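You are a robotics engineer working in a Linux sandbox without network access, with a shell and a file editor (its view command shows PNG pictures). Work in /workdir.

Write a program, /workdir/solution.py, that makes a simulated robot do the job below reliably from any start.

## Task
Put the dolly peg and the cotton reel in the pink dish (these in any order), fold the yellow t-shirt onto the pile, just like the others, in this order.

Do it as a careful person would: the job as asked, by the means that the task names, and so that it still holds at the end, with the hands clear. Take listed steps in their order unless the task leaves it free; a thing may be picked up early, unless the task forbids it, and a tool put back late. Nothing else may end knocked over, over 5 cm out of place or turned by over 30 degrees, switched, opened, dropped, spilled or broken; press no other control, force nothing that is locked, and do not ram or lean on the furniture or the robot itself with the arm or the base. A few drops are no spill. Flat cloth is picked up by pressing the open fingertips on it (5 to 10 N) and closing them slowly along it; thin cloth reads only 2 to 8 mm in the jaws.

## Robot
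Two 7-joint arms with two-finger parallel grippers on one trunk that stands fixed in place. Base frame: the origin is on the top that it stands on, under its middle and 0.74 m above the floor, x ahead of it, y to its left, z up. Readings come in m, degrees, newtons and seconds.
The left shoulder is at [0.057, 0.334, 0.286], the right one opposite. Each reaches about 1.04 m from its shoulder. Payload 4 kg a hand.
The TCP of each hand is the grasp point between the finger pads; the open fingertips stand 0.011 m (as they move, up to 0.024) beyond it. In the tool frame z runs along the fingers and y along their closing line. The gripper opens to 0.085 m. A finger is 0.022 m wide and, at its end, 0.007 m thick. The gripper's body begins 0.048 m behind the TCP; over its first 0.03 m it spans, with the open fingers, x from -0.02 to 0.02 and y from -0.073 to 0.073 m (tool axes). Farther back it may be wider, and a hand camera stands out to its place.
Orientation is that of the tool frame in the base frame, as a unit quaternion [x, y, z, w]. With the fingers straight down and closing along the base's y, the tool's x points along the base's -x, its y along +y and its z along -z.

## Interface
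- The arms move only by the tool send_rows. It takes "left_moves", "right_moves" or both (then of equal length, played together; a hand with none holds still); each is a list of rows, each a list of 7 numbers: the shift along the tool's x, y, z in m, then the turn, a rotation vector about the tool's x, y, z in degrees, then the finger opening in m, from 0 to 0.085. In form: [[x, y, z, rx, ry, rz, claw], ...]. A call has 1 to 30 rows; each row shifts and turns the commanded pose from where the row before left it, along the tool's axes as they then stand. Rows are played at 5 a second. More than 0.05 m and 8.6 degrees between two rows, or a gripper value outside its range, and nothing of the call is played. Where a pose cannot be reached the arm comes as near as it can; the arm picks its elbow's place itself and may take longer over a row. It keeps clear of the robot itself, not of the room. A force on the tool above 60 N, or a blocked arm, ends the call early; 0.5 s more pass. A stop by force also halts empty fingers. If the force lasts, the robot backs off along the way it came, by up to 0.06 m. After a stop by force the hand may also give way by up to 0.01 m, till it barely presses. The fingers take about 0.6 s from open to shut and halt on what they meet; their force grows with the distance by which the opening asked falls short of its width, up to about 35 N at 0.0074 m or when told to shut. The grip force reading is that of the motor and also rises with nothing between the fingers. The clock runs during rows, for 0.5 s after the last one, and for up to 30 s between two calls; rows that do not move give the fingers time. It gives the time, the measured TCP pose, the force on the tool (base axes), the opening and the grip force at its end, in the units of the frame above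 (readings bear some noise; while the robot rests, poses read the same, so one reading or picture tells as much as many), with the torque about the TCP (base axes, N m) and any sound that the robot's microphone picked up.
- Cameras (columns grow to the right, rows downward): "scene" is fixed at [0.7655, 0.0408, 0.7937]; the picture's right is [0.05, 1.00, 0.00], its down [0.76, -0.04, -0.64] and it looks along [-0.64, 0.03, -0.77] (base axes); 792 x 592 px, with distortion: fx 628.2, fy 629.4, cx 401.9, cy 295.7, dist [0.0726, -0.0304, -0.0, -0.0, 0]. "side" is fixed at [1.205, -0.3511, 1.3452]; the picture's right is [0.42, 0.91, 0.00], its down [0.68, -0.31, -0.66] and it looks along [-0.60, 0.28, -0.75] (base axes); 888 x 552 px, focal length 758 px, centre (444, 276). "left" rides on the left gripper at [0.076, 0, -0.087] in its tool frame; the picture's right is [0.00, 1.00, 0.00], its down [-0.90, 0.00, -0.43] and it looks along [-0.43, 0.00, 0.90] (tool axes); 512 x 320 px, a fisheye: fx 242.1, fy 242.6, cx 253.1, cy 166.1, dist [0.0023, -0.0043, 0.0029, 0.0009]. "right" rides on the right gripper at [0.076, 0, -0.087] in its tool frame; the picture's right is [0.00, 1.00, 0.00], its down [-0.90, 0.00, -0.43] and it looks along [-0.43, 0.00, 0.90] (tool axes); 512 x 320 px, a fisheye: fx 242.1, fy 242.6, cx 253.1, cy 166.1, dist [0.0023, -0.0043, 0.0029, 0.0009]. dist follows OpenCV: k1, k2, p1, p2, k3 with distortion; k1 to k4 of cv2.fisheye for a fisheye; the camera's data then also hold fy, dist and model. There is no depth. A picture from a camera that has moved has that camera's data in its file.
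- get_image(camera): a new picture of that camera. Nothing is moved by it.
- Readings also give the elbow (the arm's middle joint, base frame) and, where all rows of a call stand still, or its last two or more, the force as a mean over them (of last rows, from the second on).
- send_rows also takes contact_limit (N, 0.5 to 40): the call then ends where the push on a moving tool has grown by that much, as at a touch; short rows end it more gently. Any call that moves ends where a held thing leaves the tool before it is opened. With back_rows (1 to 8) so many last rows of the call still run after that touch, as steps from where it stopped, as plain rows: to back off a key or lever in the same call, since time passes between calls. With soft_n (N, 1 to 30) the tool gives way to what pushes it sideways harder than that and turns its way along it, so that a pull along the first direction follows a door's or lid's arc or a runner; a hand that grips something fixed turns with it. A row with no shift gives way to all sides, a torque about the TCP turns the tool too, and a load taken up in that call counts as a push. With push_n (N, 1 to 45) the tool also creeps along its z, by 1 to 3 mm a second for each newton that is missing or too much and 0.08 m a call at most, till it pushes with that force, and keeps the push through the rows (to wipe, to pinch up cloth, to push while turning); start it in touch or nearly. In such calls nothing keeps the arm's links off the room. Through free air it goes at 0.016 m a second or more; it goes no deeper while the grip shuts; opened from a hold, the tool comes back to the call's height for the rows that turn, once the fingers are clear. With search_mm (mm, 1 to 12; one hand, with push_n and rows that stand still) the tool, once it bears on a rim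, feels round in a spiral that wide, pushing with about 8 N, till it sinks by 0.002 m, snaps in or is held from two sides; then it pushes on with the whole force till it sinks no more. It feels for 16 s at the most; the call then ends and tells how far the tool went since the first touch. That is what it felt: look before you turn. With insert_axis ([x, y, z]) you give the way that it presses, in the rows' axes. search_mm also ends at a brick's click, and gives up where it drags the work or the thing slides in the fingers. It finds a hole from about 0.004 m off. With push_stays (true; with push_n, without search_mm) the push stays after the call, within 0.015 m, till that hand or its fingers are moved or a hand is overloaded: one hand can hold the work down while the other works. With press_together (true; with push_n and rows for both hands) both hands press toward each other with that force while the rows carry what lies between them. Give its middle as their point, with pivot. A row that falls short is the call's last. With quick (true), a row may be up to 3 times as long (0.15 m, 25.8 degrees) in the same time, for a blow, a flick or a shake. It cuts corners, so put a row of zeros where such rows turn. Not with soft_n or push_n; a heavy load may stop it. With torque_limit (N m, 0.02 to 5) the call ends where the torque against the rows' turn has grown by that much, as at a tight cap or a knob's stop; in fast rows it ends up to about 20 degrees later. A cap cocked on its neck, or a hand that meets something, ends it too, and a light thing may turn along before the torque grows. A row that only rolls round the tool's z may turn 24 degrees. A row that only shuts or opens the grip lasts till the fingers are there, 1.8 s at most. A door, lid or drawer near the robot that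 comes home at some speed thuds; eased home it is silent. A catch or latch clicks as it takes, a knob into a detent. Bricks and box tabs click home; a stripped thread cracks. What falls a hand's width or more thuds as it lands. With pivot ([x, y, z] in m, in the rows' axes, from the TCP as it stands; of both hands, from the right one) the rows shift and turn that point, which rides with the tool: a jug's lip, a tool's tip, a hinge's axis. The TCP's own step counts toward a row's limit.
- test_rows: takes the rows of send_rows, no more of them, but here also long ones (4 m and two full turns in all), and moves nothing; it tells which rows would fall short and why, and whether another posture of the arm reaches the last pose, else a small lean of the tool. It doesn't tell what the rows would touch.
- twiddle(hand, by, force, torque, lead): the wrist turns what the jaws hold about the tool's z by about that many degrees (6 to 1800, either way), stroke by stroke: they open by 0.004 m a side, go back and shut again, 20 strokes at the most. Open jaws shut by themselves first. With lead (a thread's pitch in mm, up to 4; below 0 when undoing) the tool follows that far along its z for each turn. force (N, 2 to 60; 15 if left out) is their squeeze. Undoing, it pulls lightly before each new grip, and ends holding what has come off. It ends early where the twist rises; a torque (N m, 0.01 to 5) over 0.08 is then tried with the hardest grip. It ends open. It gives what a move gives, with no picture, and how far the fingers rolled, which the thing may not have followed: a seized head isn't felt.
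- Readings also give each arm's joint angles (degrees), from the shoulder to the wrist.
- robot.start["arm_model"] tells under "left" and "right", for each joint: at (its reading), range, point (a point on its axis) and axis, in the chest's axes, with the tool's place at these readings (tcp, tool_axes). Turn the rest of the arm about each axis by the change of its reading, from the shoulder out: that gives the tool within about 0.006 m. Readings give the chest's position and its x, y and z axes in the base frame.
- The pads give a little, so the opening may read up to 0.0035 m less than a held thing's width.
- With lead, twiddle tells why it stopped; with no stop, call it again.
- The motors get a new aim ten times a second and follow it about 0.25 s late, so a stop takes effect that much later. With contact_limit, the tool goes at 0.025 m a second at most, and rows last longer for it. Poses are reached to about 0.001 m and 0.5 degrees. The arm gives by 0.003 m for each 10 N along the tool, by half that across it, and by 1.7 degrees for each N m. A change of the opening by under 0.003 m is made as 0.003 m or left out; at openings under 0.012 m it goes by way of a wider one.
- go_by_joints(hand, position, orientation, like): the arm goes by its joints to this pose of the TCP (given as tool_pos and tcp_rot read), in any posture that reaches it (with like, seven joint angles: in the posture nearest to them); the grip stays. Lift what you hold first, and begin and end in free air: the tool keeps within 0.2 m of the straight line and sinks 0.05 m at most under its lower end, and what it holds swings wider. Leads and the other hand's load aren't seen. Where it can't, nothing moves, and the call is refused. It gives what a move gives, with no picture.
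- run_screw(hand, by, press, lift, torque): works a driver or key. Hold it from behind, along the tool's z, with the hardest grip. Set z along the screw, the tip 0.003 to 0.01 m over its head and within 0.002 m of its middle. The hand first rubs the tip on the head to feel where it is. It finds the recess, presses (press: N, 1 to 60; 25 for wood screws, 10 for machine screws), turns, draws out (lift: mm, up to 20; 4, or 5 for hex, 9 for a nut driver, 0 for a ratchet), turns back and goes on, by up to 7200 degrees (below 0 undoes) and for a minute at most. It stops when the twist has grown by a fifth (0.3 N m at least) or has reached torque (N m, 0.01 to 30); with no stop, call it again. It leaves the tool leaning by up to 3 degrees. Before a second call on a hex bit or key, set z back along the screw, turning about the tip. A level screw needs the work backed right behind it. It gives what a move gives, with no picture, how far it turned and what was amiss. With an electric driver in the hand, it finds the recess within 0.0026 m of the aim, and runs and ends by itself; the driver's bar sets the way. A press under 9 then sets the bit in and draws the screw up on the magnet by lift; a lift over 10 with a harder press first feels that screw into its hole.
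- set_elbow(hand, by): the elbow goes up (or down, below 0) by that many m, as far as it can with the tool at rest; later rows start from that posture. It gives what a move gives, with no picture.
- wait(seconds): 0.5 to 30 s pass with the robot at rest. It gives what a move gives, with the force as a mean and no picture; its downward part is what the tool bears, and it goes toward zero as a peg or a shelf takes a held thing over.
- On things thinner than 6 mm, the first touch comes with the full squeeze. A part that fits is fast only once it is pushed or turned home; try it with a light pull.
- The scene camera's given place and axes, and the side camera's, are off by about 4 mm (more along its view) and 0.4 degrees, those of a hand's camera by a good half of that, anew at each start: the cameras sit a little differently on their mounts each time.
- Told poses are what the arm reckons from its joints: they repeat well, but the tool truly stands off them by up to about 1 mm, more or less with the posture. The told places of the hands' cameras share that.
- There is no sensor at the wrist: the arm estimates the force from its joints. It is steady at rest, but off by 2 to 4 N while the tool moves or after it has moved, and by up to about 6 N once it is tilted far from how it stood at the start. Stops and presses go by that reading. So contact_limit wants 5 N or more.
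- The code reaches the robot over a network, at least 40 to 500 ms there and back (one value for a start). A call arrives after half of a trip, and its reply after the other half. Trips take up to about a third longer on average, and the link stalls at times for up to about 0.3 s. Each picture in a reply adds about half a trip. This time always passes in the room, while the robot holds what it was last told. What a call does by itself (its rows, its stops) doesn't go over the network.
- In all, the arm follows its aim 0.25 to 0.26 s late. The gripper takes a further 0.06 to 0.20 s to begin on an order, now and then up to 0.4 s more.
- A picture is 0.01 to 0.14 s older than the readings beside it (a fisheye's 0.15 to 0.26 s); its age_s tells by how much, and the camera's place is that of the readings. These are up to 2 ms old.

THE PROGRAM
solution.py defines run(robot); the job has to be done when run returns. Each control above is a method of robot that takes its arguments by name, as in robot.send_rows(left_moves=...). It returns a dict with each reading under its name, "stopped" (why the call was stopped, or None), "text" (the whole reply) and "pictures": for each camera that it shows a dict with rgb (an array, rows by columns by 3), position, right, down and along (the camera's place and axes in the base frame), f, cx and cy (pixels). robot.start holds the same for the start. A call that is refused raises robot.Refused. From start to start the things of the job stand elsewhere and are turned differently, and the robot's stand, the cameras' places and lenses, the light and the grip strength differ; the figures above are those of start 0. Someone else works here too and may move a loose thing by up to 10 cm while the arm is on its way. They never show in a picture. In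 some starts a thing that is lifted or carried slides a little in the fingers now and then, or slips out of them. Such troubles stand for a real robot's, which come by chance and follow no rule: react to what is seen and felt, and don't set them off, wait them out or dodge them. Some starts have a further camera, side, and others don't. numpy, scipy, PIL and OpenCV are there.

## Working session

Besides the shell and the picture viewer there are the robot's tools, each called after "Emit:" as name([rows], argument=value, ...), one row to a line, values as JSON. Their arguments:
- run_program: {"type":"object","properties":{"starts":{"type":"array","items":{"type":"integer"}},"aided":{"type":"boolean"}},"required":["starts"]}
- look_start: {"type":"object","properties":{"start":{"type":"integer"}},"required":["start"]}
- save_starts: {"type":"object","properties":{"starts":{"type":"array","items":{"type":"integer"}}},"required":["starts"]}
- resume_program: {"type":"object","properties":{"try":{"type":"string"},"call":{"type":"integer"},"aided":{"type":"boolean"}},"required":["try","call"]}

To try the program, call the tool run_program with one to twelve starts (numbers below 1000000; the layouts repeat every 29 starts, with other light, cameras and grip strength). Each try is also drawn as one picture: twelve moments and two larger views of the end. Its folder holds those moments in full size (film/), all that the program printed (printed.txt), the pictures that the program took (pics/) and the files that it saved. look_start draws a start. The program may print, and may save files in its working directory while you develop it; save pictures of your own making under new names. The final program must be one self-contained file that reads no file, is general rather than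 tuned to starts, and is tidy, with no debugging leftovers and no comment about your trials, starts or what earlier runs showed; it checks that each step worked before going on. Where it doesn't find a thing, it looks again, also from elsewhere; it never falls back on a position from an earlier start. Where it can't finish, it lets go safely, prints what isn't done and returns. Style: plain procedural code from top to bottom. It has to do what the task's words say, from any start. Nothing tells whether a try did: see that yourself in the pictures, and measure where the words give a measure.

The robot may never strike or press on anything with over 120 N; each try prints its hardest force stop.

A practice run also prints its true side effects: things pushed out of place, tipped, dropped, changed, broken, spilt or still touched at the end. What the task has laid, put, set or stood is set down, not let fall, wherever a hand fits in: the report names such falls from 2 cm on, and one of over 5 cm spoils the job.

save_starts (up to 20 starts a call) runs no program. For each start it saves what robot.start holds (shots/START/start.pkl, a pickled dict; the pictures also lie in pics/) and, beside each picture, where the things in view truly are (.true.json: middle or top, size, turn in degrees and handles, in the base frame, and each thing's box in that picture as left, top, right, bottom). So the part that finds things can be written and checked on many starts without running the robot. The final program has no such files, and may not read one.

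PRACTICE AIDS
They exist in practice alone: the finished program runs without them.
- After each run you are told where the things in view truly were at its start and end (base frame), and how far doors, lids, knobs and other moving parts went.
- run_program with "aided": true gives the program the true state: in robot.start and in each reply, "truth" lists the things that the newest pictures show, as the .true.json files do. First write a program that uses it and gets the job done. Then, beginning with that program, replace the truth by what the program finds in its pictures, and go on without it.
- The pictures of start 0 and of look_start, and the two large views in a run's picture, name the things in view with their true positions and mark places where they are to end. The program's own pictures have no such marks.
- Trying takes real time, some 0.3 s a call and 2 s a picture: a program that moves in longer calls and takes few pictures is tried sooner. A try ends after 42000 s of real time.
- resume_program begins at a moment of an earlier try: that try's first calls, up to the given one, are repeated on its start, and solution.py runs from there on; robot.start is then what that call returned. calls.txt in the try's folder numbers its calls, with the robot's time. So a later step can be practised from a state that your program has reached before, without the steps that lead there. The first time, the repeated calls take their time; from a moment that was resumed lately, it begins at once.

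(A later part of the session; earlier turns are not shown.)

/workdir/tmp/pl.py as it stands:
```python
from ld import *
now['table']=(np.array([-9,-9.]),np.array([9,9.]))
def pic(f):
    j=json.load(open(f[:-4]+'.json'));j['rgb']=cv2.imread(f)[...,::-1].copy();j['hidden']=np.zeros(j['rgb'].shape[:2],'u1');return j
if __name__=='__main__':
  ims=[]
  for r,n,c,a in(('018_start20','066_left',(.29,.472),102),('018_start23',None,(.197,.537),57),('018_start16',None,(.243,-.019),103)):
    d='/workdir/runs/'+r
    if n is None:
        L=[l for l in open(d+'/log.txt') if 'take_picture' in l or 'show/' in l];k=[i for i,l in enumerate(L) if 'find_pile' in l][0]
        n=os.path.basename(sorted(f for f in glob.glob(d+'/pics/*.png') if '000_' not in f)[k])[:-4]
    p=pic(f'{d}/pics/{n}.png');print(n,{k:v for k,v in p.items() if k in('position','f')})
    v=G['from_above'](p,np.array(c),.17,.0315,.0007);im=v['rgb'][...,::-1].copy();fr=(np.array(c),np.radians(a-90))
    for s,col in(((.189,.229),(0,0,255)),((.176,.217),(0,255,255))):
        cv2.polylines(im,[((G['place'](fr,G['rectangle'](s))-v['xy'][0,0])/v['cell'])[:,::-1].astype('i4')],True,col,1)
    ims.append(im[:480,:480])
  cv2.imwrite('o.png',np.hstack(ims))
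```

```bash
cd /workdir/sol; sed -n 1,330p 4_cloth.py
```

```text
# ---------------------------------------------------------------- handling cloth

PINCH = 0.04  # opening with which the fingertips are pressed on the cloth
SLOWLY, AT_ONCE = np.array([1, 0.75, 0.5, 0]), np.array([1, 0])  # how they shut from there
TIME_ALLOWED = 750  # no new attempt at spreading the shirt begins after so many seconds


def settle(choices, extras):
    """For each hand the least strained of its poses, given the other's; and their cost."""
    poses = {hand: easiest(hand, choices[hand], raised(rest_pose(OTHER[hand]), 9), extras)[0] for hand in choices}
    costs = {}
    for hand in [*choices] * 2:
        poses[hand], costs[hand] = easiest(hand, choices[hand], poses[OTHER[hand]], extras)
    return poses, sum(costs.values())


def plan_pair(spots, heading, routes, orders, skews=(0,), splay=0, tilt=(0, 0)):
    """Cost and poses for both hands to pinch two spots, and their ways from there.

    A route lists places, each with the hand's turn by then. The two pinches are turned apart by
    the splay and each may be askew by one of the skews (degrees), which the hand undoes as it
    rises. A tilt makes one fingertip bear first.
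    """
    skew, pitch = (grid.ravel() for grid in np.meshgrid(np.radians(skews), PITCHES))
    starts = []
    for hands in orders:
        for flips in ((0, 0), (0, 1), (1, 0), (1, 1)):
            choices, square = {}, {}
            for hand, spot, flip, apart in zip(hands, spots, flips, np.radians([-splay, splay])):
                outward = bearing(spot[:2] - SHOULDER[hand][:2])
                roll = wrap(heading - outward, np.pi)
                square[hand] = outward + roll - flip * np.pi * np.sign(roll)
                headings = square[hand] + apart + skew
                ahead, closing = unit(headings).T, unit(headings + np.pi / 2).T
                lean = pitch[:, None] * ahead + np.linalg.norm(tilt) * np.sign(closing @ tilt)[:, None] * closing
                choices[hand] = np.c_[np.tile(spot, (len(skew), 1)), headings, lean]
            takes, cost = settle(choices, 0.8 * skew ** 2)
            ways = {hand: np.array(route) for hand, route in zip(hands, routes)}
            for hand, way in ways.items():
                risen = np.minimum(np.maximum.accumulate(way[:, 2]) / 0.2, 1)
                way[:, 3] += takes[hand][3] + risen * (square[hand] - takes[hand][3])
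            starts.append((cost + 0.02 * sum((takes[hand][3] - now[hand][3]) ** 2 for hand in hands), takes, ways))
    best = (np.inf,)
    for cost, takes, ways in sorted(starts, key=lambda entry: entry[0]):
        if cost < best[0]:
            tracks = plan({hand: [(target, None) for target in way] for hand, way in ways.items()}, takes)
            cost += max(sum(strain(hand, tracks[hand][k, :6], tracks[OTHER[hand]][k, :6])[0] for hand in HANDS)
                        for k in range(len(tracks["left"])))
            cost += 0.3 * sum((tracks[hand][-1, 4:6] ** 2).sum() for hand in HANDS)
            best = min(best, (cost, takes, ways), key=lambda entry: entry[0])
    log('pair %.2f' % best[0], *[f'{h} {best[1][h]} -> {best[2][h][-1]}' for h in best[1]])
    return best


def out_of_way(hand, points):
    """A pose for a free hand, near its rest pose but well to the side of some points."""
    poses = np.array([rest_pose(hand) + [x, SIDE[hand] * y, 0, SIDE[hand] * y, 0, 0]
                      for x in (-0.04, 0, 0.08) for y in np.arange(0, 0.5, 0.04)])
    gaps = poses[:, None, :2] - np.array(points)
    gaps = np.hypot(0.5 * gaps[..., 0], np.maximum(SIDE[hand] * gaps[..., 1], 0)).min(axis=1)
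    wish = 20 * np.maximum(0.38 - gaps, 0) ** 2 + 0.3 * np.linalg.norm(poses - rest_pose(hand), axis=1)
    return easiest(hand, poses, raised(rest_pose(OTHER[hand]), 9), wish)[0]


def backed(pose, height):
    """A pose drawn back along its fingers to a height."""
    axis = rotation(pose).apply([0, 0, 1])[0]
    return np.r_[pose[:3] + axis * (height - pose[2]) / axis[2], pose[3:]]


def holding(hands):
    return all(now["grip"][hand] == 0 and width_in(hand) > 0.001 for hand in hands)


def press_and_shut(robot, poses, opening, steps):
    """Press the open fingertips on the cloth and shut them in steps; gives the poses that caught none."""
    move(robot, {hand: [(at_height(now[hand], max(now[hand][2], 0.04)), None), (raised(pose, 0.085), opening),
                        (raised(pose, 0.011 * np.linalg.norm(pose[4:])), opening)] for hand, pose in poses.items()})
    set_grip(robot, {hand: opening * steps for hand in poses}, push_n=8)
    return {hand: pose for hand, pose in poses.items() if width_in(hand) < 0.0015}


def pinch(robot, poses, opening=PINCH):
    """Pinch flat cloth, farther in after a miss; true if all these hands have some."""
    for _ in range(3):
        poses = {hand: pose + [*(0.012 * unit(bearing(now["cloth"] - pose[:2]))), 0, 0, 0, 0]
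                 for hand, pose in press_and_shut(robot, poses, opening, SLOWLY).items()}
        if not poses:
            return True
    return False


def pinch_corner(robot, hand, spot, outward, height):
    """Pinch loose cloth, from other sides and farther in after a miss; true if the hand has some."""
    for turn, inset, deeper, steps in ((0, 0, 0, AT_ONCE), (70, 0.008, 0.002, SLOWLY), (-55, 0.022, 0.003, SLOWLY)):
        poses = level_poses([*(spot - inset * unit(outward)), height - deeper], outward + np.radians(turn + np.arange(-24, 25, 12)))
        if not press_and_shut(robot, {hand: easiest(hand, poses)[0]}, PINCH, steps):
            return True
    return False


def let_go(robot, hands, sweep=(0, 0)):
    """Open the fingers where they are, brush them along by a sweep and draw them back."""
    set_grip(robot, {hand: [0.03] for hand in hands})
    swept = {hand: now[hand] + [*sweep, 0, 0, 0, 0] for hand in hands}
    clear = {hand: backed(pose, pose[2] + 0.04) for hand, pose in swept.items()}
    move(robot, {hand: [(swept[hand], None), (clear[hand], None), (raised(clear[hand], 0.07), None)] for hand in hands})


def carry(robot, ways, pace=0.045):
    """Take held cloth along ways of bare targets; true if it is still held at their ends."""
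    held = [hand for hand in ways if holding([hand])]
    move(robot, {hand: [(target, None) for target in way] for hand, way in ways.items()}, pace)
    return not now["reply"]["stopped"] and holding(held)


def lay_down(robot, ways, pace, sweep):
    """Carry cloth to the ends of the ways and let go, brushing the pinched edge onward."""
    onward = unit(bearing(sum(way[-1] - way[-2] for way in ways.values())))
    if not carry(robot, ways, pace):
        return False
    show(robot, 'down')
    let_go(robot, HANDS, sweep * onward)
    return True


def put_down(robot):
    """After a mishap, trail whatever is still held onto the table and let go of it."""
    held = [hand for hand in HANDS if holding([hand])]
    x, y = now["work"]
    if any(now[hand][2] > 0.1 for hand in held):
        ys = {hand: np.clip(now[hand][1], y - 0.2, y + 0.2) for hand in held}
        carry(robot, {hand: [at_height(now[hand][:3], 0.56), [x + 0.17, ys[hand], 0.56], [x + 0.17, ys[hand], 0.42],
                             [x - 0.09, ys[hand], 0.03]] for hand in held})
    low = [hand for hand in HANDS if hand in held or now[hand][2] < 0.1]
    if low:
        let_go(robot, low)


# ---------------------------------------------------------------- seeing the shirt

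# Half the flat shirt, across from its middle and down from its shoulders.
HALF = np.array([(0, 0.018), (0.05, 0), (0.146, 0.022), (0.255, 0.076), (0.215, 0.166), (0.15, 0.14), (0.15, 0.42)])
FOLD = 0.087  # the side folds lie this far from the middle
ONE_SIDE_FOLDED = np.r_[[(-0.05, 0)], HALF, [(0.1, 0.42), (-FOLD, 0.42), (-FOLD, 0.008)]]
HUNG_BY_SLEEVES = np.array([(0.23, 0), (0.22, 0.045), (0.155, 0.075), (0.155, 0.32)])


def cloth_in(pictures, centre, height=0.005):
    """The view from above around a centre, pieced from pictures, and the shirt's mask in it."""
    view = from_above(pictures[0], centre, 0.44, height, 0.002)
    for picture in pictures[1:]:
        more, missing = from_above(picture, centre, 0.44, height, 0.002), ~view["seen"]
        for key in ("rgb", "hsv", "known", "seen"):
            view[key][missing] = more[key][missing]
    parts = blobs(view, grown(view, grown(view, coloured(view, "yellow"), -0.004), 0.004), 0.004)
    mask = np.zeros(view["known"].shape, np.uint8)
    for part in parts:
        printed = coloured(view, "blue") & (cv2.fillConvexPoly(0 * mask, cv2.convexHull(rim_of(part)), 1) > 0)
        part |= grown(view, grown(view, part | printed, 0.004), -0.004) & grown(view, printed, 0.008)
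        cv2.drawContours(mask, [rim_of(part)], 0, 1, -1)
    if parts:
        now["cloth"] = view["xy"][parts[0]].mean(axis=0)
    return view, mask > 0


def rim_of(mask):
    return max(cv2.findContours(mask.astype(np.uint8), cv2.RETR_EXTERNAL, cv2.CHAIN_APPROX_NONE)[0], key=len)


def look_over(robot, centre, height, level=0.005):
    """The view from above and the shirt's mask, from as many places as it takes to show all of it."""
    pictures, aim = [], np.array(centre)
    for _ in range(3):
        hand = nearest_hand(aim)
        aside = out_of_way(OTHER[hand], [aim])
        move(robot, {hand: [(look_pose(hand, aim, height, aside)[0], 0.0)], OTHER[hand]: [(aside, 0.0)]})
        unwind(robot)
        pictures.append(take_picture(robot, hand))
        view, mask = cloth_in(pictures, centre, level)
        cut = grown(view, mask, 0.008) & ~view["seen"]
        if cut.sum() < 15:
            break
        aim = (aim + view["xy"][cut].mean(axis=0)) / 2
    return view, mask


def corner_of(view, mask, direction, inset):
    """A spot just inside the mask's farthest point in a direction, and the corner's direction."""
    points = view["xy"][mask]
    tip = points[np.argmax(points @ direction)]
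    outward = bearing(tip - points[np.linalg.norm(points - tip, axis=1) < 0.045].mean(axis=0))
    return tip - inset * unit(outward), outward


def farthest_corner(view, mask, start):
    points = view["xy"][mask] - start
    return corner_of(view, mask, unit(bearing(points[np.argmax(np.linalg.norm(points, axis=1))])), 0.019)


def notch_of(view, mask):
    """A spot just inside the deepest notch of a heap, where its layers part."""
    outline = rim_of(mask)
    hull = cv2.convexHull(outline)
    column, row = max(outline[:, 0], key=lambda point: cv2.pointPolygonTest(hull, point.astype(float), True))
    outward = bearing(view["xy"][row, column] - view["xy"][mask].mean(axis=0))
    return view["xy"][row, column] - V["notch"] * unit(outward), outward


def side_spots(view, mask, frame, far, corners):
    """The spots to pinch the sleeve and the hem corner that are expected at two places, or None."""
    spots = []
    for corner, direction, reach, inset in zip(corners, ((0.94, -0.34), (0.6, 0.8)), (0.09, 0.15), (0.026, 0.022)):
        close = mask & (np.linalg.norm(view["xy"] - place(frame, corner * far), axis=-1) < reach)
        close &= view["xy"][..., 0] < now["table"][1][0] - 0.006
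        if not close.any():
            return None
        spots.append(corner_of(view, close, place((0, frame[1]), direction * far), inset)[0])
    return np.array(spots) if np.linalg.norm(spots[0] - spots[1]) > 0.21 else None


def find_side(view, mask, near):
    """How well the shirt's far side lies spread out, its frame and the spots to pinch its sleeve and hem; or None.

    The collar is looked for on the left if near is 1, and on the right if it is -1.
    """
    coarse = {key: value if key == "cell" else value[::2, ::2] for key, value in view.items()}
    coarse["cell"] *= 2
    far = np.array([-near, 1])
    outline = np.insert(ONE_SIDE_FOLDED, 7, (0.15, 0.3), axis=0) * far
    frame, _ = match(coarse, mask[::2, ::2], outline, np.radians(np.arange(-78, 79, 6) - near * 90), 8)
    frame, fit = match(view, mask, outline, frame[1] + np.radians(np.arange(-4, 4.1, 1)), 8)
    armpit = painted(view, place(frame, np.array([(0.16, 0.155), (0.21, 0.178), (0.16, 0.3)]) * far))
    covered = (armpit & mask).sum() / max(armpit.sum(), 1)
    spots = side_spots(view, mask, frame, far, HALF[[3, 6]])
    if spots is not None: show(robot0(), 'side %d %.2f %.2f %.3f' % (near, fit, covered, np.linalg.norm(spots[0] - spots[1])), view, mask, place(frame, ONE_SIDE_FOLDED * far), spots, cam=near == 1)
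    return None if spots is None or fit < (0.535 if covered < 0.25 else 0.6) else (fit, near, frame, spots)


def find_hung_by_sleeves(view, mask, near):
    """The frame of a shirt that was laid down by both sleeves, and the spots to pinch one side (None if it was not)."""
    outline = np.r_[HUNG_BY_SLEEVES, HUNG_BY_SLEEVES[::-1] * [-1, 1]]
    frame, fit = match(view, mask, outline, np.radians(np.arange(-15, 16, 3)))
    spots = side_spots(view, mask, frame, np.array([-near, 1]), HUNG_BY_SLEEVES[[0, 3]])
    if fit > 0.75: show(robot0(), 'tee %.2f' % fit, view, mask, place(frame, outline), spots, cam=False)
    return frame, spots if fit > V["tee"] else None


def find_laid(view, mask, near):
    """The frame of a shirt, as told by its folded side, and the length of that side."""
    far, points = np.array([-near, 1]), view["xy"][mask]
    frame = (points.mean(axis=0), -near * np.pi / 2)
    for _ in range(2):
        across, along = (local(frame, points) * far).T
        ends = np.percentile(along[across <= np.percentile(across, 25)], [0.5, 99.5])
        marks = np.linspace(ends[0] + 0.04, ends[1] - 0.04, 16)
        edge = np.polyfit(marks, [across[np.abs(along - mark) < 0.004].min(initial=1) for mark in marks], 1)
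        collar, hem = place(frame, np.c_[np.polyval(edge, ends) + FOLD, ends] * far)
        frame = (collar, bearing(hem - collar))
    return frame, ends[1] - ends[0]


def print_shows(view, mask, frame, size):
    """Whether some of the print on the shirt's chest shows within a rectangle."""
    red, _, blue = np.moveaxis(view["rgb"], -1, 0)
    log('print', (mask & view["known"] & (blue > 0.7 * red) & (gap_to(frame, size, view["xy"]) < 0)).sum())
    return (mask & view["known"] & (blue > 0.7 * red) & (gap_to(frame, size, view["xy"]) < 0)).sum() > 8


# ---------------------------------------------------------------- spreading the shirt

def choose_work_place():
    """Keep where the shirt's middle will lie, and the hands for its collar end and its hem."""
    low, high = now["table"]
    side = np.sign(now["pile"][0][1] - (low[1] + high[1]) / 2)
    y = side * min(0.02, (side * place(now["pile"], rectangle(PILE_SIZE))[:, 1]).min() - 0.255)
    if abs(y) > 0.2:
        y = np.sign(y) * max(abs(y), 0.36)  # the near sleeve has to pass the arm's base
    now["work"] = np.array([np.clip(high[0] - 0.258, 0.21 if abs(y) < 0.08 else 0.25, 0.27), y])
    now["hands"] = HANDS if y > -0.2 else HANDS[::-1]


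def hang_and_lay(ends, swing=False):
    """Routes that hang the shirt up in front of the table and draw it inward, to two places.

    A swing inward and out again lets a tucked flap fall open first.
    """
    front = now["table"][1][0]
    out = min(front + 0.1, now["room"][1][0] - 0.07)
    low = 0.5 if out < front + 0.05 else 0.3
    steps = [(front - 0.12, 0.56), (out, 0.56)] + [(x, max(low, 0.42)) for x in (out, 0.25, out) if swing] + [(out, low)]
    routes = []
    for x, y in ends:
        drop = x - ends[:, 0].min()
        routes.append([[ahead, y, height - drop] for ahead, height in steps]
                      + [[0.4 * out + 0.6 * ends[:, 0].min() + 0.7 * drop, y, 0.2 - 0.7 * drop], [x, y, 0.02]])
    return routes


def trail(robot, spot, outward, height):
    """Hang the shirt from a spot and trail its end on the table; gives its far corner, or None."""
    (first, second), (x, y) = now["hands"], now["work"]
    side = SIDE[first]
    start, end = np.array([[x + 0.08, y - side * 0.22], [x + 0.08, y + side * 0.28]])
    aside = out_of_way(second, [spot, start])
    height += PILE_TOP * (gap_to(now["pile"], PACKET_SIZE, spot) < 0.02)
    move(robot, {first: [(at_height(now[first], max(now[first][2], 0.2)), None)], second: [(aside, None)]})
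    unwind(robot)
    way = [[*spot, 0.15], [*(0.6 * spot + 0.4 * start), 0.42], [*start, 0.56], [*end, 0.2]]
    if not (pinch_corner(robot, first, spot, outward, height) and carry(robot, {first: way})):
        return None
    view, mask = cloth_in([look_at(robot, second, start + [0, side * 0.19], 0.4)], now["work"], 0.01)
    mask &= side * (end[1] - view["xy"][..., 1]) > 0.05
    if mask.any(): show(robot, 'trail %.3f' % np.linalg.norm(farthest_corner(view, mask, now[first][:2])[0] - now[first][:2]), view, mask, spots=[farthest_corner(view, mask, now[first][:2])[0], now[first][:2]])
    return farthest_corner(view, mask, now[first][:2]) if mask.any() else None


def draw_out(robot, spot, outward, height):
    """Trail the shirt from one far corner after another till it lies long; take both its ends and lay it down."""
    (first, second), (x, y) = now["hands"], now["work"]
    for wanted in (0.3, 0.28, 0.26, 0):
        corner = trail(robot, spot, outward, height)
        if corner is None:
            return
        (spot, outward), height = corner, 0.01
        if np.linalg.norm(spot - now[first][:2]) > wanted:
            break
        carry(robot, {first: [[x + 0.08, y + SIDE[first] * 0.2, 0.03]]})
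```

```bash
cd /workdir/sol; sed -n 330,600p 4_cloth.py; cat 9_run.py
```

```text
        carry(robot, {first: [[x + 0.08, y + SIDE[first] * 0.2, 0.03]]})
        let_go(robot, [first])
    if pinch_corner(robot, second, spot, outward, 0.008):
        span = min(np.linalg.norm(now[first][:2] - now[second][:2]) + 0.3 * now[first][2] - 0.02, 0.45)
        routes = hang_and_lay(np.array([[max(x - 0.09, 0.15), y + SIDE[hand] * span / 2] for hand in HANDS]))
        carry(robot, {hand: [raised(now[hand][:3], 0.09), *route] for hand, route in zip(HANDS, routes)})


def fold_over(frame, sign, grips):
    """Routes that lay a side of the shirt over its middle, for fingertips at two places on it."""
    return [[[*place(frame, [sign * (FOLD + 0.005), along]), max(0.9 * (across - FOLD), 0.01) + 0.008],
             [*place(frame, [sign * (2 * FOLD - across), along]), 0.018]] for across, along in grips]


def lay_flat(robot, frame, spots, swing):
    """Hang the shirt by a sleeve and a hem corner, lay it flat the other way up and fold that side in."""
    near, (x, y) = SIDE[now["hands"][0]], now["work"]
    grips = np.array([V["sleeve"], V["hem"]])
    goal = (np.array([x, y + near * 0.21]), -near * np.pi / 2)
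    turn = wrap(goal[1] - frame[1])
    routes = [[[*spot, 0.1, 0]] + [[*point, turn] for point in lay + fold] for spot, lay, fold in
              zip(spots, hang_and_lay(place(goal, grips * [near, 1]), swing), fold_over(goal, near, grips))]
    _, takes, ways = plan_pair(np.c_[spots, [0.008] * 2], frame[1], routes, [now["hands"]])
    log('grips', grips.ravel(), 'goal', goal, 'spots', np.ravel(spots))
    if pinch(robot, takes) and carry(robot, {hand: way[:-4] for hand, way in ways.items()}):
        if carry(robot, {hand: way[-4:-2] for hand, way in ways.items()}):
            show(robot, 'laid')
            return lay_down(robot, {hand: way[-2:] for hand, way in ways.items()}, 0.03, V["sweep1"])
    return False


def spread(robot, view, mask, laid):
    """Take the next step that brings a crumpled shirt nearer to lying flat; true if that was to lay it flat."""
    central = abs(now["work"][1]) < 0.15  # there the shirt may lie either way round
    near, middle = SIDE[now["hands"][0]], view["xy"][mask].mean(axis=0)
    corner, outward = farthest_corner(view, mask, middle)
    if np.linalg.norm(corner - middle) < 0.13:
        draw_out(robot, *notch_of(view, mask), 0.018)
        return False
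    sides = [side for side in (find_side(view, mask, way) for way in (1, -1)) if side]
    if sides:
        _, way, frame, spots = max(sides, key=lambda side: side[0])
        same_hem_corner = laid and np.linalg.norm(spots[1] - now["work"] + [0.06, near * 0.2]) < 0.045
        if same_hem_corner or way != near and not central:
            corner, outward, spots = spots[0], bearing(spots[0] - middle), None
        else:
            now["hands"] = HANDS[::int(way)]
    else:
        frame, spots = find_hung_by_sleeves(view, mask, near if central else -near)
    if spots is None:
        draw_out(robot, corner, outward, 0.009)
        return False
    return lay_flat(robot, frame, spots, swing=V["swing"])


# ---------------------------------------------------------------- folding

def time_left():
    return now["reply"]["time"] < TIME_ALLOWED


def fold_far_side(robot, frame, spots, excess):
    """Draw the shirt outward by its open side and fold that in, abreast of the other fold."""
    far = -SIDE[now["hands"][0]]
    grips = np.array([(V["far"][0] + excess / 2, 0.085), (V["far"][1], 0.404)])
    shift = max(min(now["table"][1][0] - 0.17, 0.33) - place(frame, [0, 0.21])[0], 0.03)
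    goal = (frame[0] + [shift, 0], frame[1])
    routes = [[[*point, 0] for point in ([*spot, 0.018], [*place(goal, grip * [far, 1]), 0.018], *fold)]
              for spot, grip, fold in zip(spots, grips, fold_over(goal, far, grips))]
    _, takes, ways = plan_pair(np.c_[spots, [0.008] * 2], frame[1], routes, [now["hands"]])
    now["shirt"] = (place(goal, [0, 0.21]), goal[1])
    return pinch(robot, takes) and lay_down(robot, ways, 0.035, V["sweep1"])


def fold_sides(robot, view, mask):
    """Spread the shirt face down, as often as it takes, and fold both its sides in."""
    laid, wanted = False, V["whole"]
    while mask.any() and time_left() and not any(holding([hand]) for hand in HANDS):
        near, spots = SIDE[now["hands"][0]], None
        if laid:
            wanted -= 0.015
            frame, length = find_laid(view, mask, near)
            fit = overlap(view, mask, place(frame, ONE_SIDE_FOLDED * [-near, 1]))
            spots = side_spots(view, mask, frame, np.array([-near, 1]), HALF[[3, 6]]) if fit > 0.66 else None
            show(robot, 'near %.2f %.3f' % (fit, length), view, mask, place(frame, ONE_SIDE_FOLDED * [-near, 1]), spots)
        if spots is None:
            laid = spread(robot, view, mask, laid)
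        else:
            excess = np.linalg.norm(spots[0] - frame[0]) - 0.245
            face_up = print_shows(view, mask, (place(frame, [0, 0.18]), frame[1]), (0.15, 0.16))
            log('LOOK whole %.2f/%.2f up %d L %.3f excess %.3f' % (fit, wanted, face_up, length, excess), (local(frame, spots) * [-near, 1]).ravel(), np.degrees(frame[1]))
            if face_up or fit < wanted or length < 0.39 or not -0.033 < excess < 0.023:
                laid = lay_flat(robot, frame, spots, swing=V["swing"] and fit < 0.8)
            elif fold_far_side(robot, frame, spots, excess):
                return True
            else:
                laid = False
        put_down(robot)
        view, mask = look_over(robot, now["work"] + [0.06, 0], 0.52)
    return False


def measure(view, mask, like):
    """Frame at the middle of a folded shirt, turned about like another, its size and how square it is."""
    points = view["xy"][mask]
    angle = like[1] + wrap(box_of(points)[0][1] - like[1], np.pi / 2)
    low, high = np.percentile(local((0, angle), points), [0.5, 99.5], axis=0)
    return (place((0, angle), (low + high) / 2), angle), high - low, len(points) * view["cell"] ** 2 / np.prod(high - low)


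def look_at_folded(robot, height, level, lengths):
    """The points and the size of the partly folded shirt if it is square and of such a length, else None."""
    view, mask = look_over(robot, now["shirt"][0], height, level)
    if not mask.any():
        return None
    now["shirt"], size, fill = measure(view, mask, now["shirt"])
    show(robot, 'folded %.3f %.3f %.2f' % (*size, fill), view, mask, place(now["shirt"], rectangle(size)))
    if fill > 0.8 and 0.15 < size[0] < V["wide"] and lengths[0] < size[1] < lengths[1]:
        return view["xy"][mask], size
    return None


def fold_in_half(robot):
    """Draw the strip within reach of both hands and lay its hem just short of its collar end."""
    for _ in range(3):
        strip = look_at_folded(robot, 0.5, 0.008, (0.37, 0.46))
        if strip is None:
            return False
        box, (width, length) = now["shirt"], strip[1]
        across, along = local(box, strip[0]).T
        sides = np.percentile(across[np.abs(along - length / 2 + 0.03) < 0.015], [1, 99]) + [V["hemin"], -V["hemin"]]
        spots = [(side, along[np.abs(across - side) < 0.012].max() - 0.024) for side in sides]
        aside, pull = abs(place(box, [0, -length / 2])[1]), 0
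        while aside - pull > 0.335 or aside - pull > V["aside"] and gap_to(
                now["pile"], PACKET_SIZE, place(box, [(side, pull + 0.03) for side in (-0.09, 0, 0.09)])).min() > 0.015:
            pull += 0.01
        middle = np.percentile(across[along < 0.06 - length / 2], [1, 99]).mean()
        routes = []
        for sign, spot in zip((-1, 1), spots):
            start = np.add(spot, [0, pull])
            goal = np.array([middle + sign * V["hemspan"], pull - length / 2 + V["short"]])
            route = [(*spot, 0.075), (*start, 0.075)] if pull else [(*(spot - np.array([0, 0.01])), 0.025)]
            route += [(*(start + share * (goal - start)), height)
                      for share, height in ((0.25, 0.12), (0.5, 0.155), (0.75, 0.115), (1, 0.024))]
            routes.append([[*place(box, step[:2]), step[2], 0] for step in route])
        _, takes, ways = plan_pair(np.c_[place(box, spots), [0.01] * 2], box[1] + np.pi / 2, routes,
                                   [HANDS, HANDS[::-1]], (-30, -15, 0, 15, 30))
        if pinch(robot, takes) and lay_down(robot, ways, 0.035, V["sweep2"]):
            now["shirt"] = (place(box, [0, pull - length / 4]), box[1])
            return True
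        put_down(robot)
    return False


def routes_to_pile(box, length, grip, hands_apart):
    """Routes that lift the folded shirt by its collar end and draw it onto the pile, collar up."""
    pile, hang = now["pile"], length - grip - V["open"] / 2
    turn, top = wrap(pile[1] + np.pi - box[1]), PILE_TOP + hang + 0.07
    steps = [(place(box, [0, grip - length / 2 + along]), height, 0) for along, height in ((0.03, 0.05), (0.075, 0.085))]
    begin, first, last = place(box, [0, length / 2 - 0.02]), PACKET_SIZE[1] / 2 + 0.03, length / 2 - hang + V["back"]
    steps += [(begin + share * (place(pile, [0, first]) - begin), top, turn * min(1.5 * share, 1))
              for share in np.linspace(0, 1, 7)]
    steps += [(place(pile, [0, first + share * (last - first)]), PILE_TOP + V["endz"] + rise * (hang - 0.025), turn)
              for share, rise in ((0, 1), (0.37, 0.85), (0.68, 0.55), (0.9, 0.17), (1, 0))]
    return [[[*place((point, box[1] + by), [sign * hands_apart / 2, 0]), height, by] for point, height, by in steps]
            for sign in (-1, 1)]


def put_on_pile(robot):
    """Pinch both halves at the corners of the collar end and lay the shirt on the pile."""
    for grip, inset, splay, tilt in V["grips"]:
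        packet = look_at_folded(robot, 0.42, 0.015, (0.175, 0.26))
        if packet is None:
            return False
        box, (width, length) = now["shirt"], packet[1]
        across, along = local(box, packet[0]).T
        sides = np.percentile(across[along < 0.05 - length / 2], [1, 99]) + [inset, -inset]
        spots = np.array([(side, along[np.abs(across - side) < 0.01].min() + grip) for side in sides])
        log('spots', spots.ravel(), width, length)
        routes = routes_to_pile((place(box, [sides.mean(), 0]), box[1]), length, spots[:, 1].mean() + length / 2,
                                sides[1] - sides[0])
        _, takes, ways = plan_pair(np.c_[place(box, spots), [0.012] * 2], box[1] + np.pi / 2, routes,
                                   [HANDS, HANDS[::-1]], range(-30, 31, 10), splay, tilt * unit(box[1]))
        if pinch(robot, takes, V["open"]) and carry(robot, {hand: way[:2] for hand, way in ways.items()}, 0.03):
            view, mask = cloth_in([take_picture(robot, hand) for hand in HANDS], box[0])
            bare = ((place(box, [0, 0.025 - length / 2]), box[1]), (width, 0.04))
            under = view["known"] & (gap_to(*bare, view["xy"]) < 0)
            show(robot, 'lifted %d %d' % ((mask & under).sum(), under.sum()), view, mask, place(bare[0], rectangle(bare[1])))
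            if (mask & under).sum() <= V["left"] * under.sum():
                if not carry(robot, {hand: way[2:-5] for hand, way in ways.items()}, 0.035): return False
                show(robot, 'over')
                lean = sum(take[4:] for take in takes.values()) @ unit(box[1] - np.pi / 2)  # it hangs off to the other side
                shift = np.outer(lean * np.linspace(0.028, 0.015, 5), [*unit(now["pile"][1] + np.pi / 2), 0, 0])
                log('shift', lean, shift[0])
                return lay_down(robot, {hand: way[-5:] + shift for hand, way in ways.items()}, 0.025, V["sweep3"])
            lay_down(robot, {hand: [way[0][:3], at_height(takes[hand], 0.024)[:3]] for hand, way in ways.items()}, 0.03, 0.02)
        put_down(robot)
    return False


def push_in(robot, points, axis, sign):
    """Push the folded shirt's points that stand out over one side of the pile back with the open fingers."""
    pile, out = now["pile"], sign * points[:, axis]
    inward = pile[1] + (np.pi / 2 if axis == 0 else np.pi) + (np.pi if sign < 0 else 0)
    beside = np.clip(points[out > out.max() - 0.015, 1 - axis].mean(), -0.035, 0.035)
    edge = max(np.ptp(points[:, axis]), PACKET_SIZE[axis]) / 2
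    start, end = place(pile, np.roll([(sign * (out.max() + 0.028), beside), (sign * (edge + 0.012), beside)], axis, axis=1))
    fingers = np.linspace(start, end, 4)[:, None] + np.outer([0.046, -0.046], unit(inward + np.pi / 2))
    if gap_to(now["dish"], DISH_SIZE, fingers).min() < 0.02:
        return False
    poses = level_poses([*end, 0.022], [inward], np.radians(np.arange(-32, 33, 4)))
    poses[:, :2] += 0.022 * poses[:, 4:]  # leaning fingers meet the cloth above their tips
    back = np.r_[start - end, 0, 0, 0, 0]
    choices = [(*easiest(hand, poses, out_of_way(OTHER[hand], [end]), strain(hand, poses + back, raised(rest_pose(OTHER[hand]), 9))), hand)
               for hand in HANDS]
    pose, cost, hand = min(choices, key=lambda choice: choice[1])
    log('PUSH', axis, sign, hand, pose, back[:2], cost)
    if cost > 2.5:
        return False
    move(robot, {hand: [(at_height(pose + back, 0.13), 0.085)], OTHER[hand]: [(out_of_way(OTHER[hand], [end]), None)]})
    move(robot, {hand: [(pose + back, None)]}, pace=0.03)
    move(robot, {hand: [(pose, None)]}, contact_limit=12)
    show(robot, 'pushed')
    clear = now[hand] - [*(0.02 * unit(inward)), 0, 0, 0, 0]
    move(robot, {hand: [(clear, None), (at_height(clear, 0.15), None)]})
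    return True


def square_up(robot):
    """Push in what stands out over the pile's edges; true if the shirt then lies neatly on it."""
    for pushes_left in (3, 2, 1, 0):
        view, mask = look_over(robot, now["pile"][0], 0.42, PILE_TOP + 0.012)
        if not mask.any():
            return False
        points = local(now["pile"], view["xy"][mask])
        over = np.percentile(points, [0.3, 99.7], axis=0) * [[-1], [1]] - np.array(PACKET_SIZE) / 2
        box, size, fill = measure(view, mask, now["pile"])
        show(robot, 'end %.3f %.3f %.2f' % (*size, fill), view, mask, place(now['pile'], rectangle(PACKET_SIZE)))
        log('END', over.ravel(), np.degrees(box[1] - now['pile'][1]))
        end, axis = np.unravel_index(np.argmax(over), over.shape)
        if not (pushes_left and V["push"] + 0.003 * (3 - pushes_left) < over.max() < 0.06 and push_in(robot, points, axis, 2 * end - 1)):
            break
    off = max(np.abs(over).max(), np.abs(size - PACKET_SIZE).max())
    neat = print_shows(view, mask, box, size - 0.03) and fill > 0.85 and off < V["off"]
    log('NEAT', neat)
    experiments(robot, box, size)
    return neat


# ---------------------------------------------------------------- the job

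def begin(robot):
    now.clear()
    now.update({"grip": {hand: 0.085 for hand in HANDS}, "gain": {}, "pictures": [], "dish stood": [],
                "table": (np.array([-0.16, -0.4]), np.array([0.5, 0.4])),
                "room": (np.array([-0.2, -0.44]), np.array([0.6, 0.44]))})
    note(robot.start)


def find_shirt(robot):
    """The view from above and the mask of the shirt, wherever and however it lies, or None."""
    frame = find(robot, "shirt")
    return frame and look_over(robot, frame[0], 0.42, 0.02)


def fold_shirt(robot):
    """Fold the shirt onto the pile, starting over till it lies there neatly."""
    while time_left():
        now["pile"] = now.get("pile") or find_pile(robot)
        seen = find_shirt(robot)
        if now["pile"] is None or seen is None:
            return False
        choose_work_place()
        log('pile', now['pile'][0], np.degrees(now['pile'][1]), 'work', now['work'])
        stood = len(now["dish stood"])
        zone = ((now["work"] + [0.03, 0], np.pi / 2), (0.6, 0.5))
        for _ in range(2):
            make_room(robot, zone, seen[0]["xy"][seen[1]][::20])
        if gap_to(*zone, place(now["dish"], rectangle(DISH_SIZE))).min() < -0.03:
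            return False
        if len(now["dish stood"]) > stood:
            seen = find_shirt(robot) or seen
        if fold_sides(robot, *seen) and fold_in_half(robot):
            bring_dish_back(robot, place(now["shirt"], np.mgrid[-0.1:0.11:0.02, -0.12:0.13:0.02].reshape(2, -1).T))
            now["pile"] = find_pile(robot) or now["pile"]
            if put_on_pile(robot) and square_up(robot):
                return True
        log('AGAIN')
        put_down(robot)
        rest(robot, HANDS)
        now["pictures"] = [take_picture(robot, hand) for hand in HANDS] + now["pictures"][2:]
    return False


def run(robot):
    begin(robot)
    survey(robot)
    log('table', now['table'], now['room'])
    undone = []
    for name in ("reel", "peg"):
        if not put_in_dish(robot, name):
            undone.append(f"the {name} is not in the dish")
    if undone or not fold_shirt(robot):
        undone.append("the t-shirt is not folded onto the pile")
    if "dish" in now and not bring_dish_back(robot):
        undone.append("the dish is not back in its place")
    rest(robot, HANDS)
    print("Not done: " + "; ".join(undone) if undone else "Done.")
```

```bash
cd /workdir/sol; cat dev.py variants.py build.sh; nproc; ls /workdir/tmp/*.py /workdir/tmp/*.sh | tr '\n' ' '
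```

```text
import time as _time, json as _json, traceback as _tb
np.set_printoptions(precision=3, suppress=True, linewidth=220)
_T0 = _time.time()
def log(*a):
    with open('log.txt', 'a') as f: print(*a, file=f)
def _truth(r):
    t = r.get('truth')
    return t if isinstance(t, list) else (t or {}).get('things', [])
class Spy:
    def __init__(s, robot): s.r = robot; s.start = robot.start; s.Refused = robot.Refused; s.n = 0; s.truth = {t['name']: t for t in _truth(robot.start)}
    def __getattr__(s, name):
        def call(**kw):
            import inspect
            who = '/'.join(f.function for f in inspect.stack(0)[1:5] if f.function not in ('move', 'set_grip', '<listcomp>', 'run', '_run'))
            s.n += 1
            if _time.time() - _T0 > V.get('limit', 7000): raise TimeoutError
            try: r = getattr(s.r, name)(**kw)
            except s.Refused as e: log(s.n, name, who, 'REFUSED', e); raise
            for t in _truth(r): s.truth[t['name']] = t
            if V.get('dz') and 'left_tool_pos' in r:
                r = dict(r)
                for h in HANDS: r[h + '_tool_pos'] = [round(a - b, 4) for a, b in zip(r[h + '_tool_pos'], (0, 0, V['dz']))]
            opts = {k: (len(v) if k.endswith('moves') else v) for k, v in kw.items() if k not in ('position', 'orientation', 'like')}
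            line = f"{s.n} t={r.get('time', 0):.1f} real={_time.time() - _T0:.0f} {who} {opts}"
            if name == 'get_image':
                with open('state_%03d.json' % s.n, 'w') as f: _json.dump({'poses': {h: now[h].tolist() for h in HANDS}, 'open': {h: width_in(h) for h in HANDS}, 'gain': {h: g.tolist() for h, g in now['gain'].items()}, 'table': np.array(now['table']).tolist(), 'truth': _truth(r), 'who': who}, f)
            elif 'left_tool_pos' in r:
                for h in HANDS:
                    if h + '_moves' in kw or kw.get('hand') == h:
                        line += f"\n      {h[0]} {r[h + '_tool_pos']} F{r[h + '_force']} o{r[h + '_opening']} g{r[h + '_finger_force']} q{[round(q) for q in r[h + '_joint angles']]}"
                if r['stopped']: line += '\n      STOP ' + str(r['stopped'])
                for l in r['text'].split('\n'):
                    if l and not l.startswith(('time', 'left_', 'right_', 'chest', 'truth')) and 'joints allow' not in l: line += '\n      # ' + l[:300]
            log(line)
            return r
        return call
_run = run
def run(robot):
    global SPY
    SPY = Spy(robot)
    try: _run(SPY)
    except Exception:
        log(_tb.format_exc()); print(_tb.format_exc()[-300:])
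import os as _os
START = int(_os.getcwd().split('start')[-1])
V = dict(aside=0.15, notch=0.02, tee=0.86, sleeve=(0.204, 0.085), swing=True, push=0.016, hem=(0.115, 0.41), far=(0.211, 0.118), whole=0.84, wide=0.215, sweep1=0.025, sweep2=0.02, sweep3=0.05, hemin=0.017, hemspan=0.069, short=0.045, grips=((0.027, 0.02, 27, 0.18), (0.022, 0.017, 35, 0.22), (0.024, 0.02, 10, 0.12)), open=0.062, left=0.15, back=-0.005, endz=0.02, off=0.025, exp=())
exec(open('/workdir/sol/variants.py').read())
def experiments(robot, box, size):
    for kind in V['exp']:
        for sign in (1, -1):
            spot = place(box, [sign * (size[0] / 2 - 0.028), 0.032 - size[1] / 2])
            inner = place(box, [sign * (size[0] / 2 - 0.05), 0.075 - size[1] / 2])
            outer = place(box, [sign * (size[0] / 2 - 0.002), -0.012 - size[1] / 2])
            z = PILE_TOP + (0.009 if kind == 'spread' else 0.014)
            poses = level_poses([*(spot if kind == 'spread' else inner), z], [box[1] - sign * np.radians(-20)], np.radians(np.arange(-32, 33, 4)))
            pose, cost, hand = min([(*easiest(h, poses, out_of_way(OTHER[h], [spot])), h) for h in HANDS], key=lambda c: c[1])
            log('EXP', kind, sign, hand, pose, cost)
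            if cost > 1.5: continue
            move(robot, {hand: [(at_height(now[hand], max(now[hand][2], .13)), 0.0), (at_height(pose, 0.13), 0.0)], OTHER[hand]: [(at_height(now[OTHER[hand]], max(now[OTHER[hand]][2], .13)), None), (out_of_way(OTHER[hand], [spot]), None)]})
            if kind == 'spread':
                move(robot, {hand: [(pose, None)]}, pace=0.03)
                set_grip(robot, {hand: [0.04]})
                move(robot, {hand: [(at_height(pose, 0.13), None)]})
            else:
                end = np.r_[outer, pose[2:]]
                move(robot, {hand: [(raised(pose, 0.015), None), (pose + [*(0.15 * (outer - inner)), 0, 0, 0, 0], None), (end, None), (at_height(end, 0.13), None)]}, pace=0.022)
        view, mask = look_over(robot, now['pile'][0], 0.42, PILE_TOP + 0.012)
        box, size, fill = measure(view, mask, now['pile'])
        show(robot, 'end %s %.3f %.3f %.2f' % (kind, *size, fill), view, mask, place(now['pile'], rectangle(PACKET_SIZE)))
    if V.get('stop'): raise TimeoutError
_shown = [0]
def robot0(): return SPY
def show(robot, tag, view=None, mask=None, outline=None, spots=None, cam=True):
    _shown[0] += 1; name = 'v%02d_%s' % (_shown[0], tag.split()[0])
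    if view is not None:
        im = view['rgb'][..., ::-1].copy(); im[~view['known']] //= 2
        im[cv2.Canny(mask.astype('u1') * 255, 1, 2) > 0] = (255, 0, 0)
        if outline is not None: cv2.polylines(im, [((outline - view['xy'][0, 0]) / view['cell'])[:, ::-1].astype('i4')], True, (0, 0, 255), 1)
        for p in ([] if spots is None else spots): cv2.circle(im, tuple(int(v) for v in ((p - view['xy'][0, 0]) / view['cell'])[::-1]), 4, (255, 0, 255), -1)
        cv2.putText(im, tag, (4, im.shape[0] - 8), 0, .55, (0, 0, 255), 2); cv2.imwrite(name + '_top.png', im)
    if cam:
        spot = np.r_[now['pile'][0] if tag[:3] in ('end', 'ove', 'pus') or tag == 'down' and now['left'][2] > 0.045 else now['work'] + [0.08, 0], 0.1]; best = None
        for cam in ('scene', 'side'):
            c = robot.start['pictures'].get(cam)
            if c:
                d = spot - c['position']; z = d @ c['along']; h, w = c['rgb'].shape[:2]
                room = min((w / 2 - abs(d @ c['right']) / z * c['f']), (h / 2 - abs(d @ c['down']) / z * c['f'])) * z / c['f']
                score = min(room, .33) - .02 * z
                if best is None or score > best[0]: best = (score, cam)
        p = robot.get_image(camera=best[1])['pictures'][best[1]]; cv2.imwrite(name + '_cam.png', p['rgb'][..., ::-1])
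    t = SPY.truth.get('yellow t-shirt', {})
    log('SHOW', tag, {k: t.get(k) for k in ('centre', 'own_corners', 'neck', 'lies_open', 'top_z')})

_plan = plan
def plan(ways, start=None):
    if start: return _plan(ways, start)
    tr = _plan(ways); n = len(next(iter(tr.values())))
    for h in tr:
        c = [strain(h, tr[h][k, :6], tr[OTHER[h]][k, :6] if OTHER[h] in tr else None)[0] for k in range(n)]
        if max(c) > 0.8: log('   STRAIN', h, np.round(max(c), 2), int(np.argmax(c)), '/', n, tr[h][np.argmax(c), :6])
    return tr

V.update(limit=17000, push=0.010)
_k = [16, 18, 20, 21, 23, 24, 25, 27, 28, 10, 11, 0].index(START) if START in (16, 18, 20, 21, 23, 24, 25, 27, 28, 10, 11, 0) else 0
V.update(sweep3=(0.05, 0.065, 0.04)[_k % 3], endz=(0.02, 0.016)[_k // 3 % 2], exp=(('spread', 'brush'), ('brush', 'spread'))[_k % 2])
cd /workdir/sol; cat [1-9]_*.py > /workdir/tmp/clean.py; cat /workdir/tmp/clean.py dev.py > /workdir/solution.py; python -c "import ast;ast.parse(open('/workdir/solution.py').read())"
2
/workdir/tmp/cal.py /workdir/tmp/cam.py /workdir/tmp/cams.py /workdir/tmp/cl.py /workdir/tmp/cl2.py /workdir/tmp/clean.py /workdir/tmp/crop.py /workdir/tmp/d.py /workdir/tmp/e15.py /workdir/tmp/e16.py /workdir/tmp/ed.py /workdir/tmp/ends.py /workdir/tmp/ev.py /workdir/tmp/feas.py /workdir/tmp/feas2.py /workdir/tmp/fin.py /workdir/tmp/fl.py /workdir/tmp/fs.py /workdir/tmp/fs2.py /workdir/tmp/grid.py /workdir/tmp/kin.py /workdir/tmp/late.py /workdir/tmp/lay.py /workdir/tmp/layouts.py /workdir/tmp/ld.py /workdir/tmp/lib0.py /workdir/tmp/mkdata.py /workdir/tmp/mont.py /workdir/tmp/mv.py /workdir/tmp/ne.py /workdir/tmp/ne2.py /workdir/tmp/ov.sh /workdir/tmp/piles.py /workdir/tmp/pin.py /workdir/tmp/pl.py /workdir/tmp/seq.py /workdir/tmp/seq2.py /workdir/tmp/seq3.py /workdir/tmp/states.py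 /workdir/tmp/t.py /workdir/tmp/tm.py /workdir/tmp/tr.py /workdir/tmp/xf.py 
```

```bash
cd /workdir/tmp; cat fin.py; cat ov.sh; cat seq3.py; ls /workdir/runs/018_start20 | head -100 | tr '\n' ' '
```

```text
import glob,sys,subprocess,re
# fin.py batch size starts which : first 'end' (or k-th) pictures
b=sys.argv[1];args=[]
for n in sys.argv[3].split(','):
    shows=[l.split()[1:3] for l in open(f'/workdir/runs/{b}_start{n}/log.txt') if l.startswith('SHOW')]
    vs=[]
    for w in sys.argv[4].split(','):
        t=w.endswith('*');w=w.rstrip('*');tag,k=w.split(':')
        idx=[i+1 for i,s in enumerate(shows) if s[0]==tag and (tag!='end' or s[1] not in('spread','brush'))] if tag not in('spread','brush') else [i+1 for i,s in enumerate(shows) if s[1]==tag]
        if idx and -len(idx)<=int(k)<len(idx): vs.append(str(idx[int(k)])+('t' if t else ''))
    if vs: args.append(n+':'+','.join(vs))
subprocess.run(['python','cams.py',b,sys.argv[2],*args],stdout=subprocess.DEVNULL)
b=$1; shift
for s in "$@"; do echo "== $s"; awk '/^[0-9]+ t=/{split($2,a,"=");if(a[2]>0)t=a[2];split($3,r,"=");real=r[2]} /^SHOW (trail|tee|near|folded|lifted|end|side)|^LOOK|^AGAIN|^END|^grips|^PUSH|^NEAT|^shift/{z="";if($2=="end"){match($0,/top_z.: [0-9.]+/);z=" z"substr($0,RSTART+8,RLENGTH-8)};sub(/\{.centre.*/,"");sub(/^SHOW /,"");if($1=="grips")$0="LAY";if($1=="LOOK")$0=$1" "$3" up"$5" L"$7" ex"$9;if($1=="PUSH")$0="PUSH "$2" "$3" "$4" c"substr($NF,1,4);if($1=="shift")$0="lean "substr($2,1,5);if($1=="side"&&$3<0.53)next;if($1=="END"){sub(/\.[0-9]+$/,"")};printf "%s%s@%d | ",$0,z,t}END{print "real",real}' /workdir/runs/${b}_start$s/log.txt; done
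import cv2,glob,re,numpy as np,sys,ast,json
from pl import *
# seq3.py batch starts W : all top views of the spreading (looks and trails), with true corners
b=sys.argv[1];rows=[];W=int(sys.argv[3]);kinds=sys.argv[4].split(',') if len(sys.argv)>4 else ['trail','look']
for n in sys.argv[2].split(','):
    d=f'/workdir/runs/{b}_start{n}';L=open(d+'/log.txt').read().split('\n')
    work=np.array(re.findall(r'work \[(.*)\]',[l for l in L if l.startswith('pile')][0])[0].split(),float)
    calls=[l for l in L if "{'camera'" in l and re.match(r'\d+ t=',l)];files=sorted(f for f in glob.glob(d+'/pics/*.png') if '/000_' not in f)
    ims=[];lastk=-9
    for l,f in zip(calls,files):
        k=int(l.split()[0]);kind='trail' if 'look_at/trail' in l else 'look' if 'look_over/fold_sides' in l else None
        if kind not in kinds: continue
        s=json.load(open(d+'/state_%03d.json'%k));T=[t for t in s['truth'] if t['name']=='yellow t-shirt']
        v=G['from_above'](pic(f),work+[.04,0],(.27,.36),.005,.0024);im=v['rgb'][...,::-1].copy()
        px=lambda p:tuple(int(a) for a in((np.array(p[:2])-v['xy'][0,0])/v['cell'])[::-1])
        if T and T[0].get('own_corners'):
            for j,p in enumerate(T[0]['own_corners']+[T[0]['neck']]): cv2.circle(im,px(p),3,((255,0,0),(255,160,0),(0,0,255),(255,0,255),(0,160,0))[j],-1)
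        cv2.putText(im,f'{n}/{k} {kind}',(2,12),0,.45,(0,0,255),1)
        if kind=='look' and k-lastk<=2: ims.pop()
        lastk=k if kind=='look' else -9
        ims.append(im[:224,:300])
    while len(ims)%W: ims.append(ims[0]*0)
    rows+=[np.hstack(ims[i:i+W]) for i in range(0,len(ims),W)]
cv2.imwrite('o.png',np.vstack(rows))
calls.txt film film.png log.txt pics printed.txt solution.py state_004.json state_005.json state_007.json state_008.json state_011.json state_013.json state_015.json state_017.json state_022.json state_028.json state_030.json state_032.json state_034.json state_036.json state_041.json state_047.json state_050.json state_052.json state_054.json state_057.json state_066.json state_069.json state_071.json state_078.json state_079.json state_088.json state_089.json state_097.json state_099.json state_100.json state_106.json state_108.json state_113.json state_115.json state_116.json state_122.json state_124.json state_128.json state_130.json state_131.json state_137.json state_139.json state_144.json state_146.json state_147.json state_151.json state_155.json state_157.json state_158.json state_162.json state_167.json state_170.json state_171.json state_175.json state_176.json state_177.json state_179.json state_181.json state_186.json state_188.json state_189.json state_193.json state_196.json state_198.json state_199.json state_209.json state_211.json state_212.json state_220.json state_222.json state_223.json state_225.json state_229.json state_239.json v01_trail_cam.png v01_trail_top.png v02_trail_cam.png v02_trail_top.png v03_side_cam.png v03_side_top.png v04_side_top.png v05_laid_cam.png v06_down_cam.png v07_near_cam.png v07_near_top.png v08_laid_cam.png v09_down_cam.png v10_near_cam.png v10_near_top.png v11_laid_cam.png v12_down_cam.png v13_near_cam.png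 v13_near_top.png 
```

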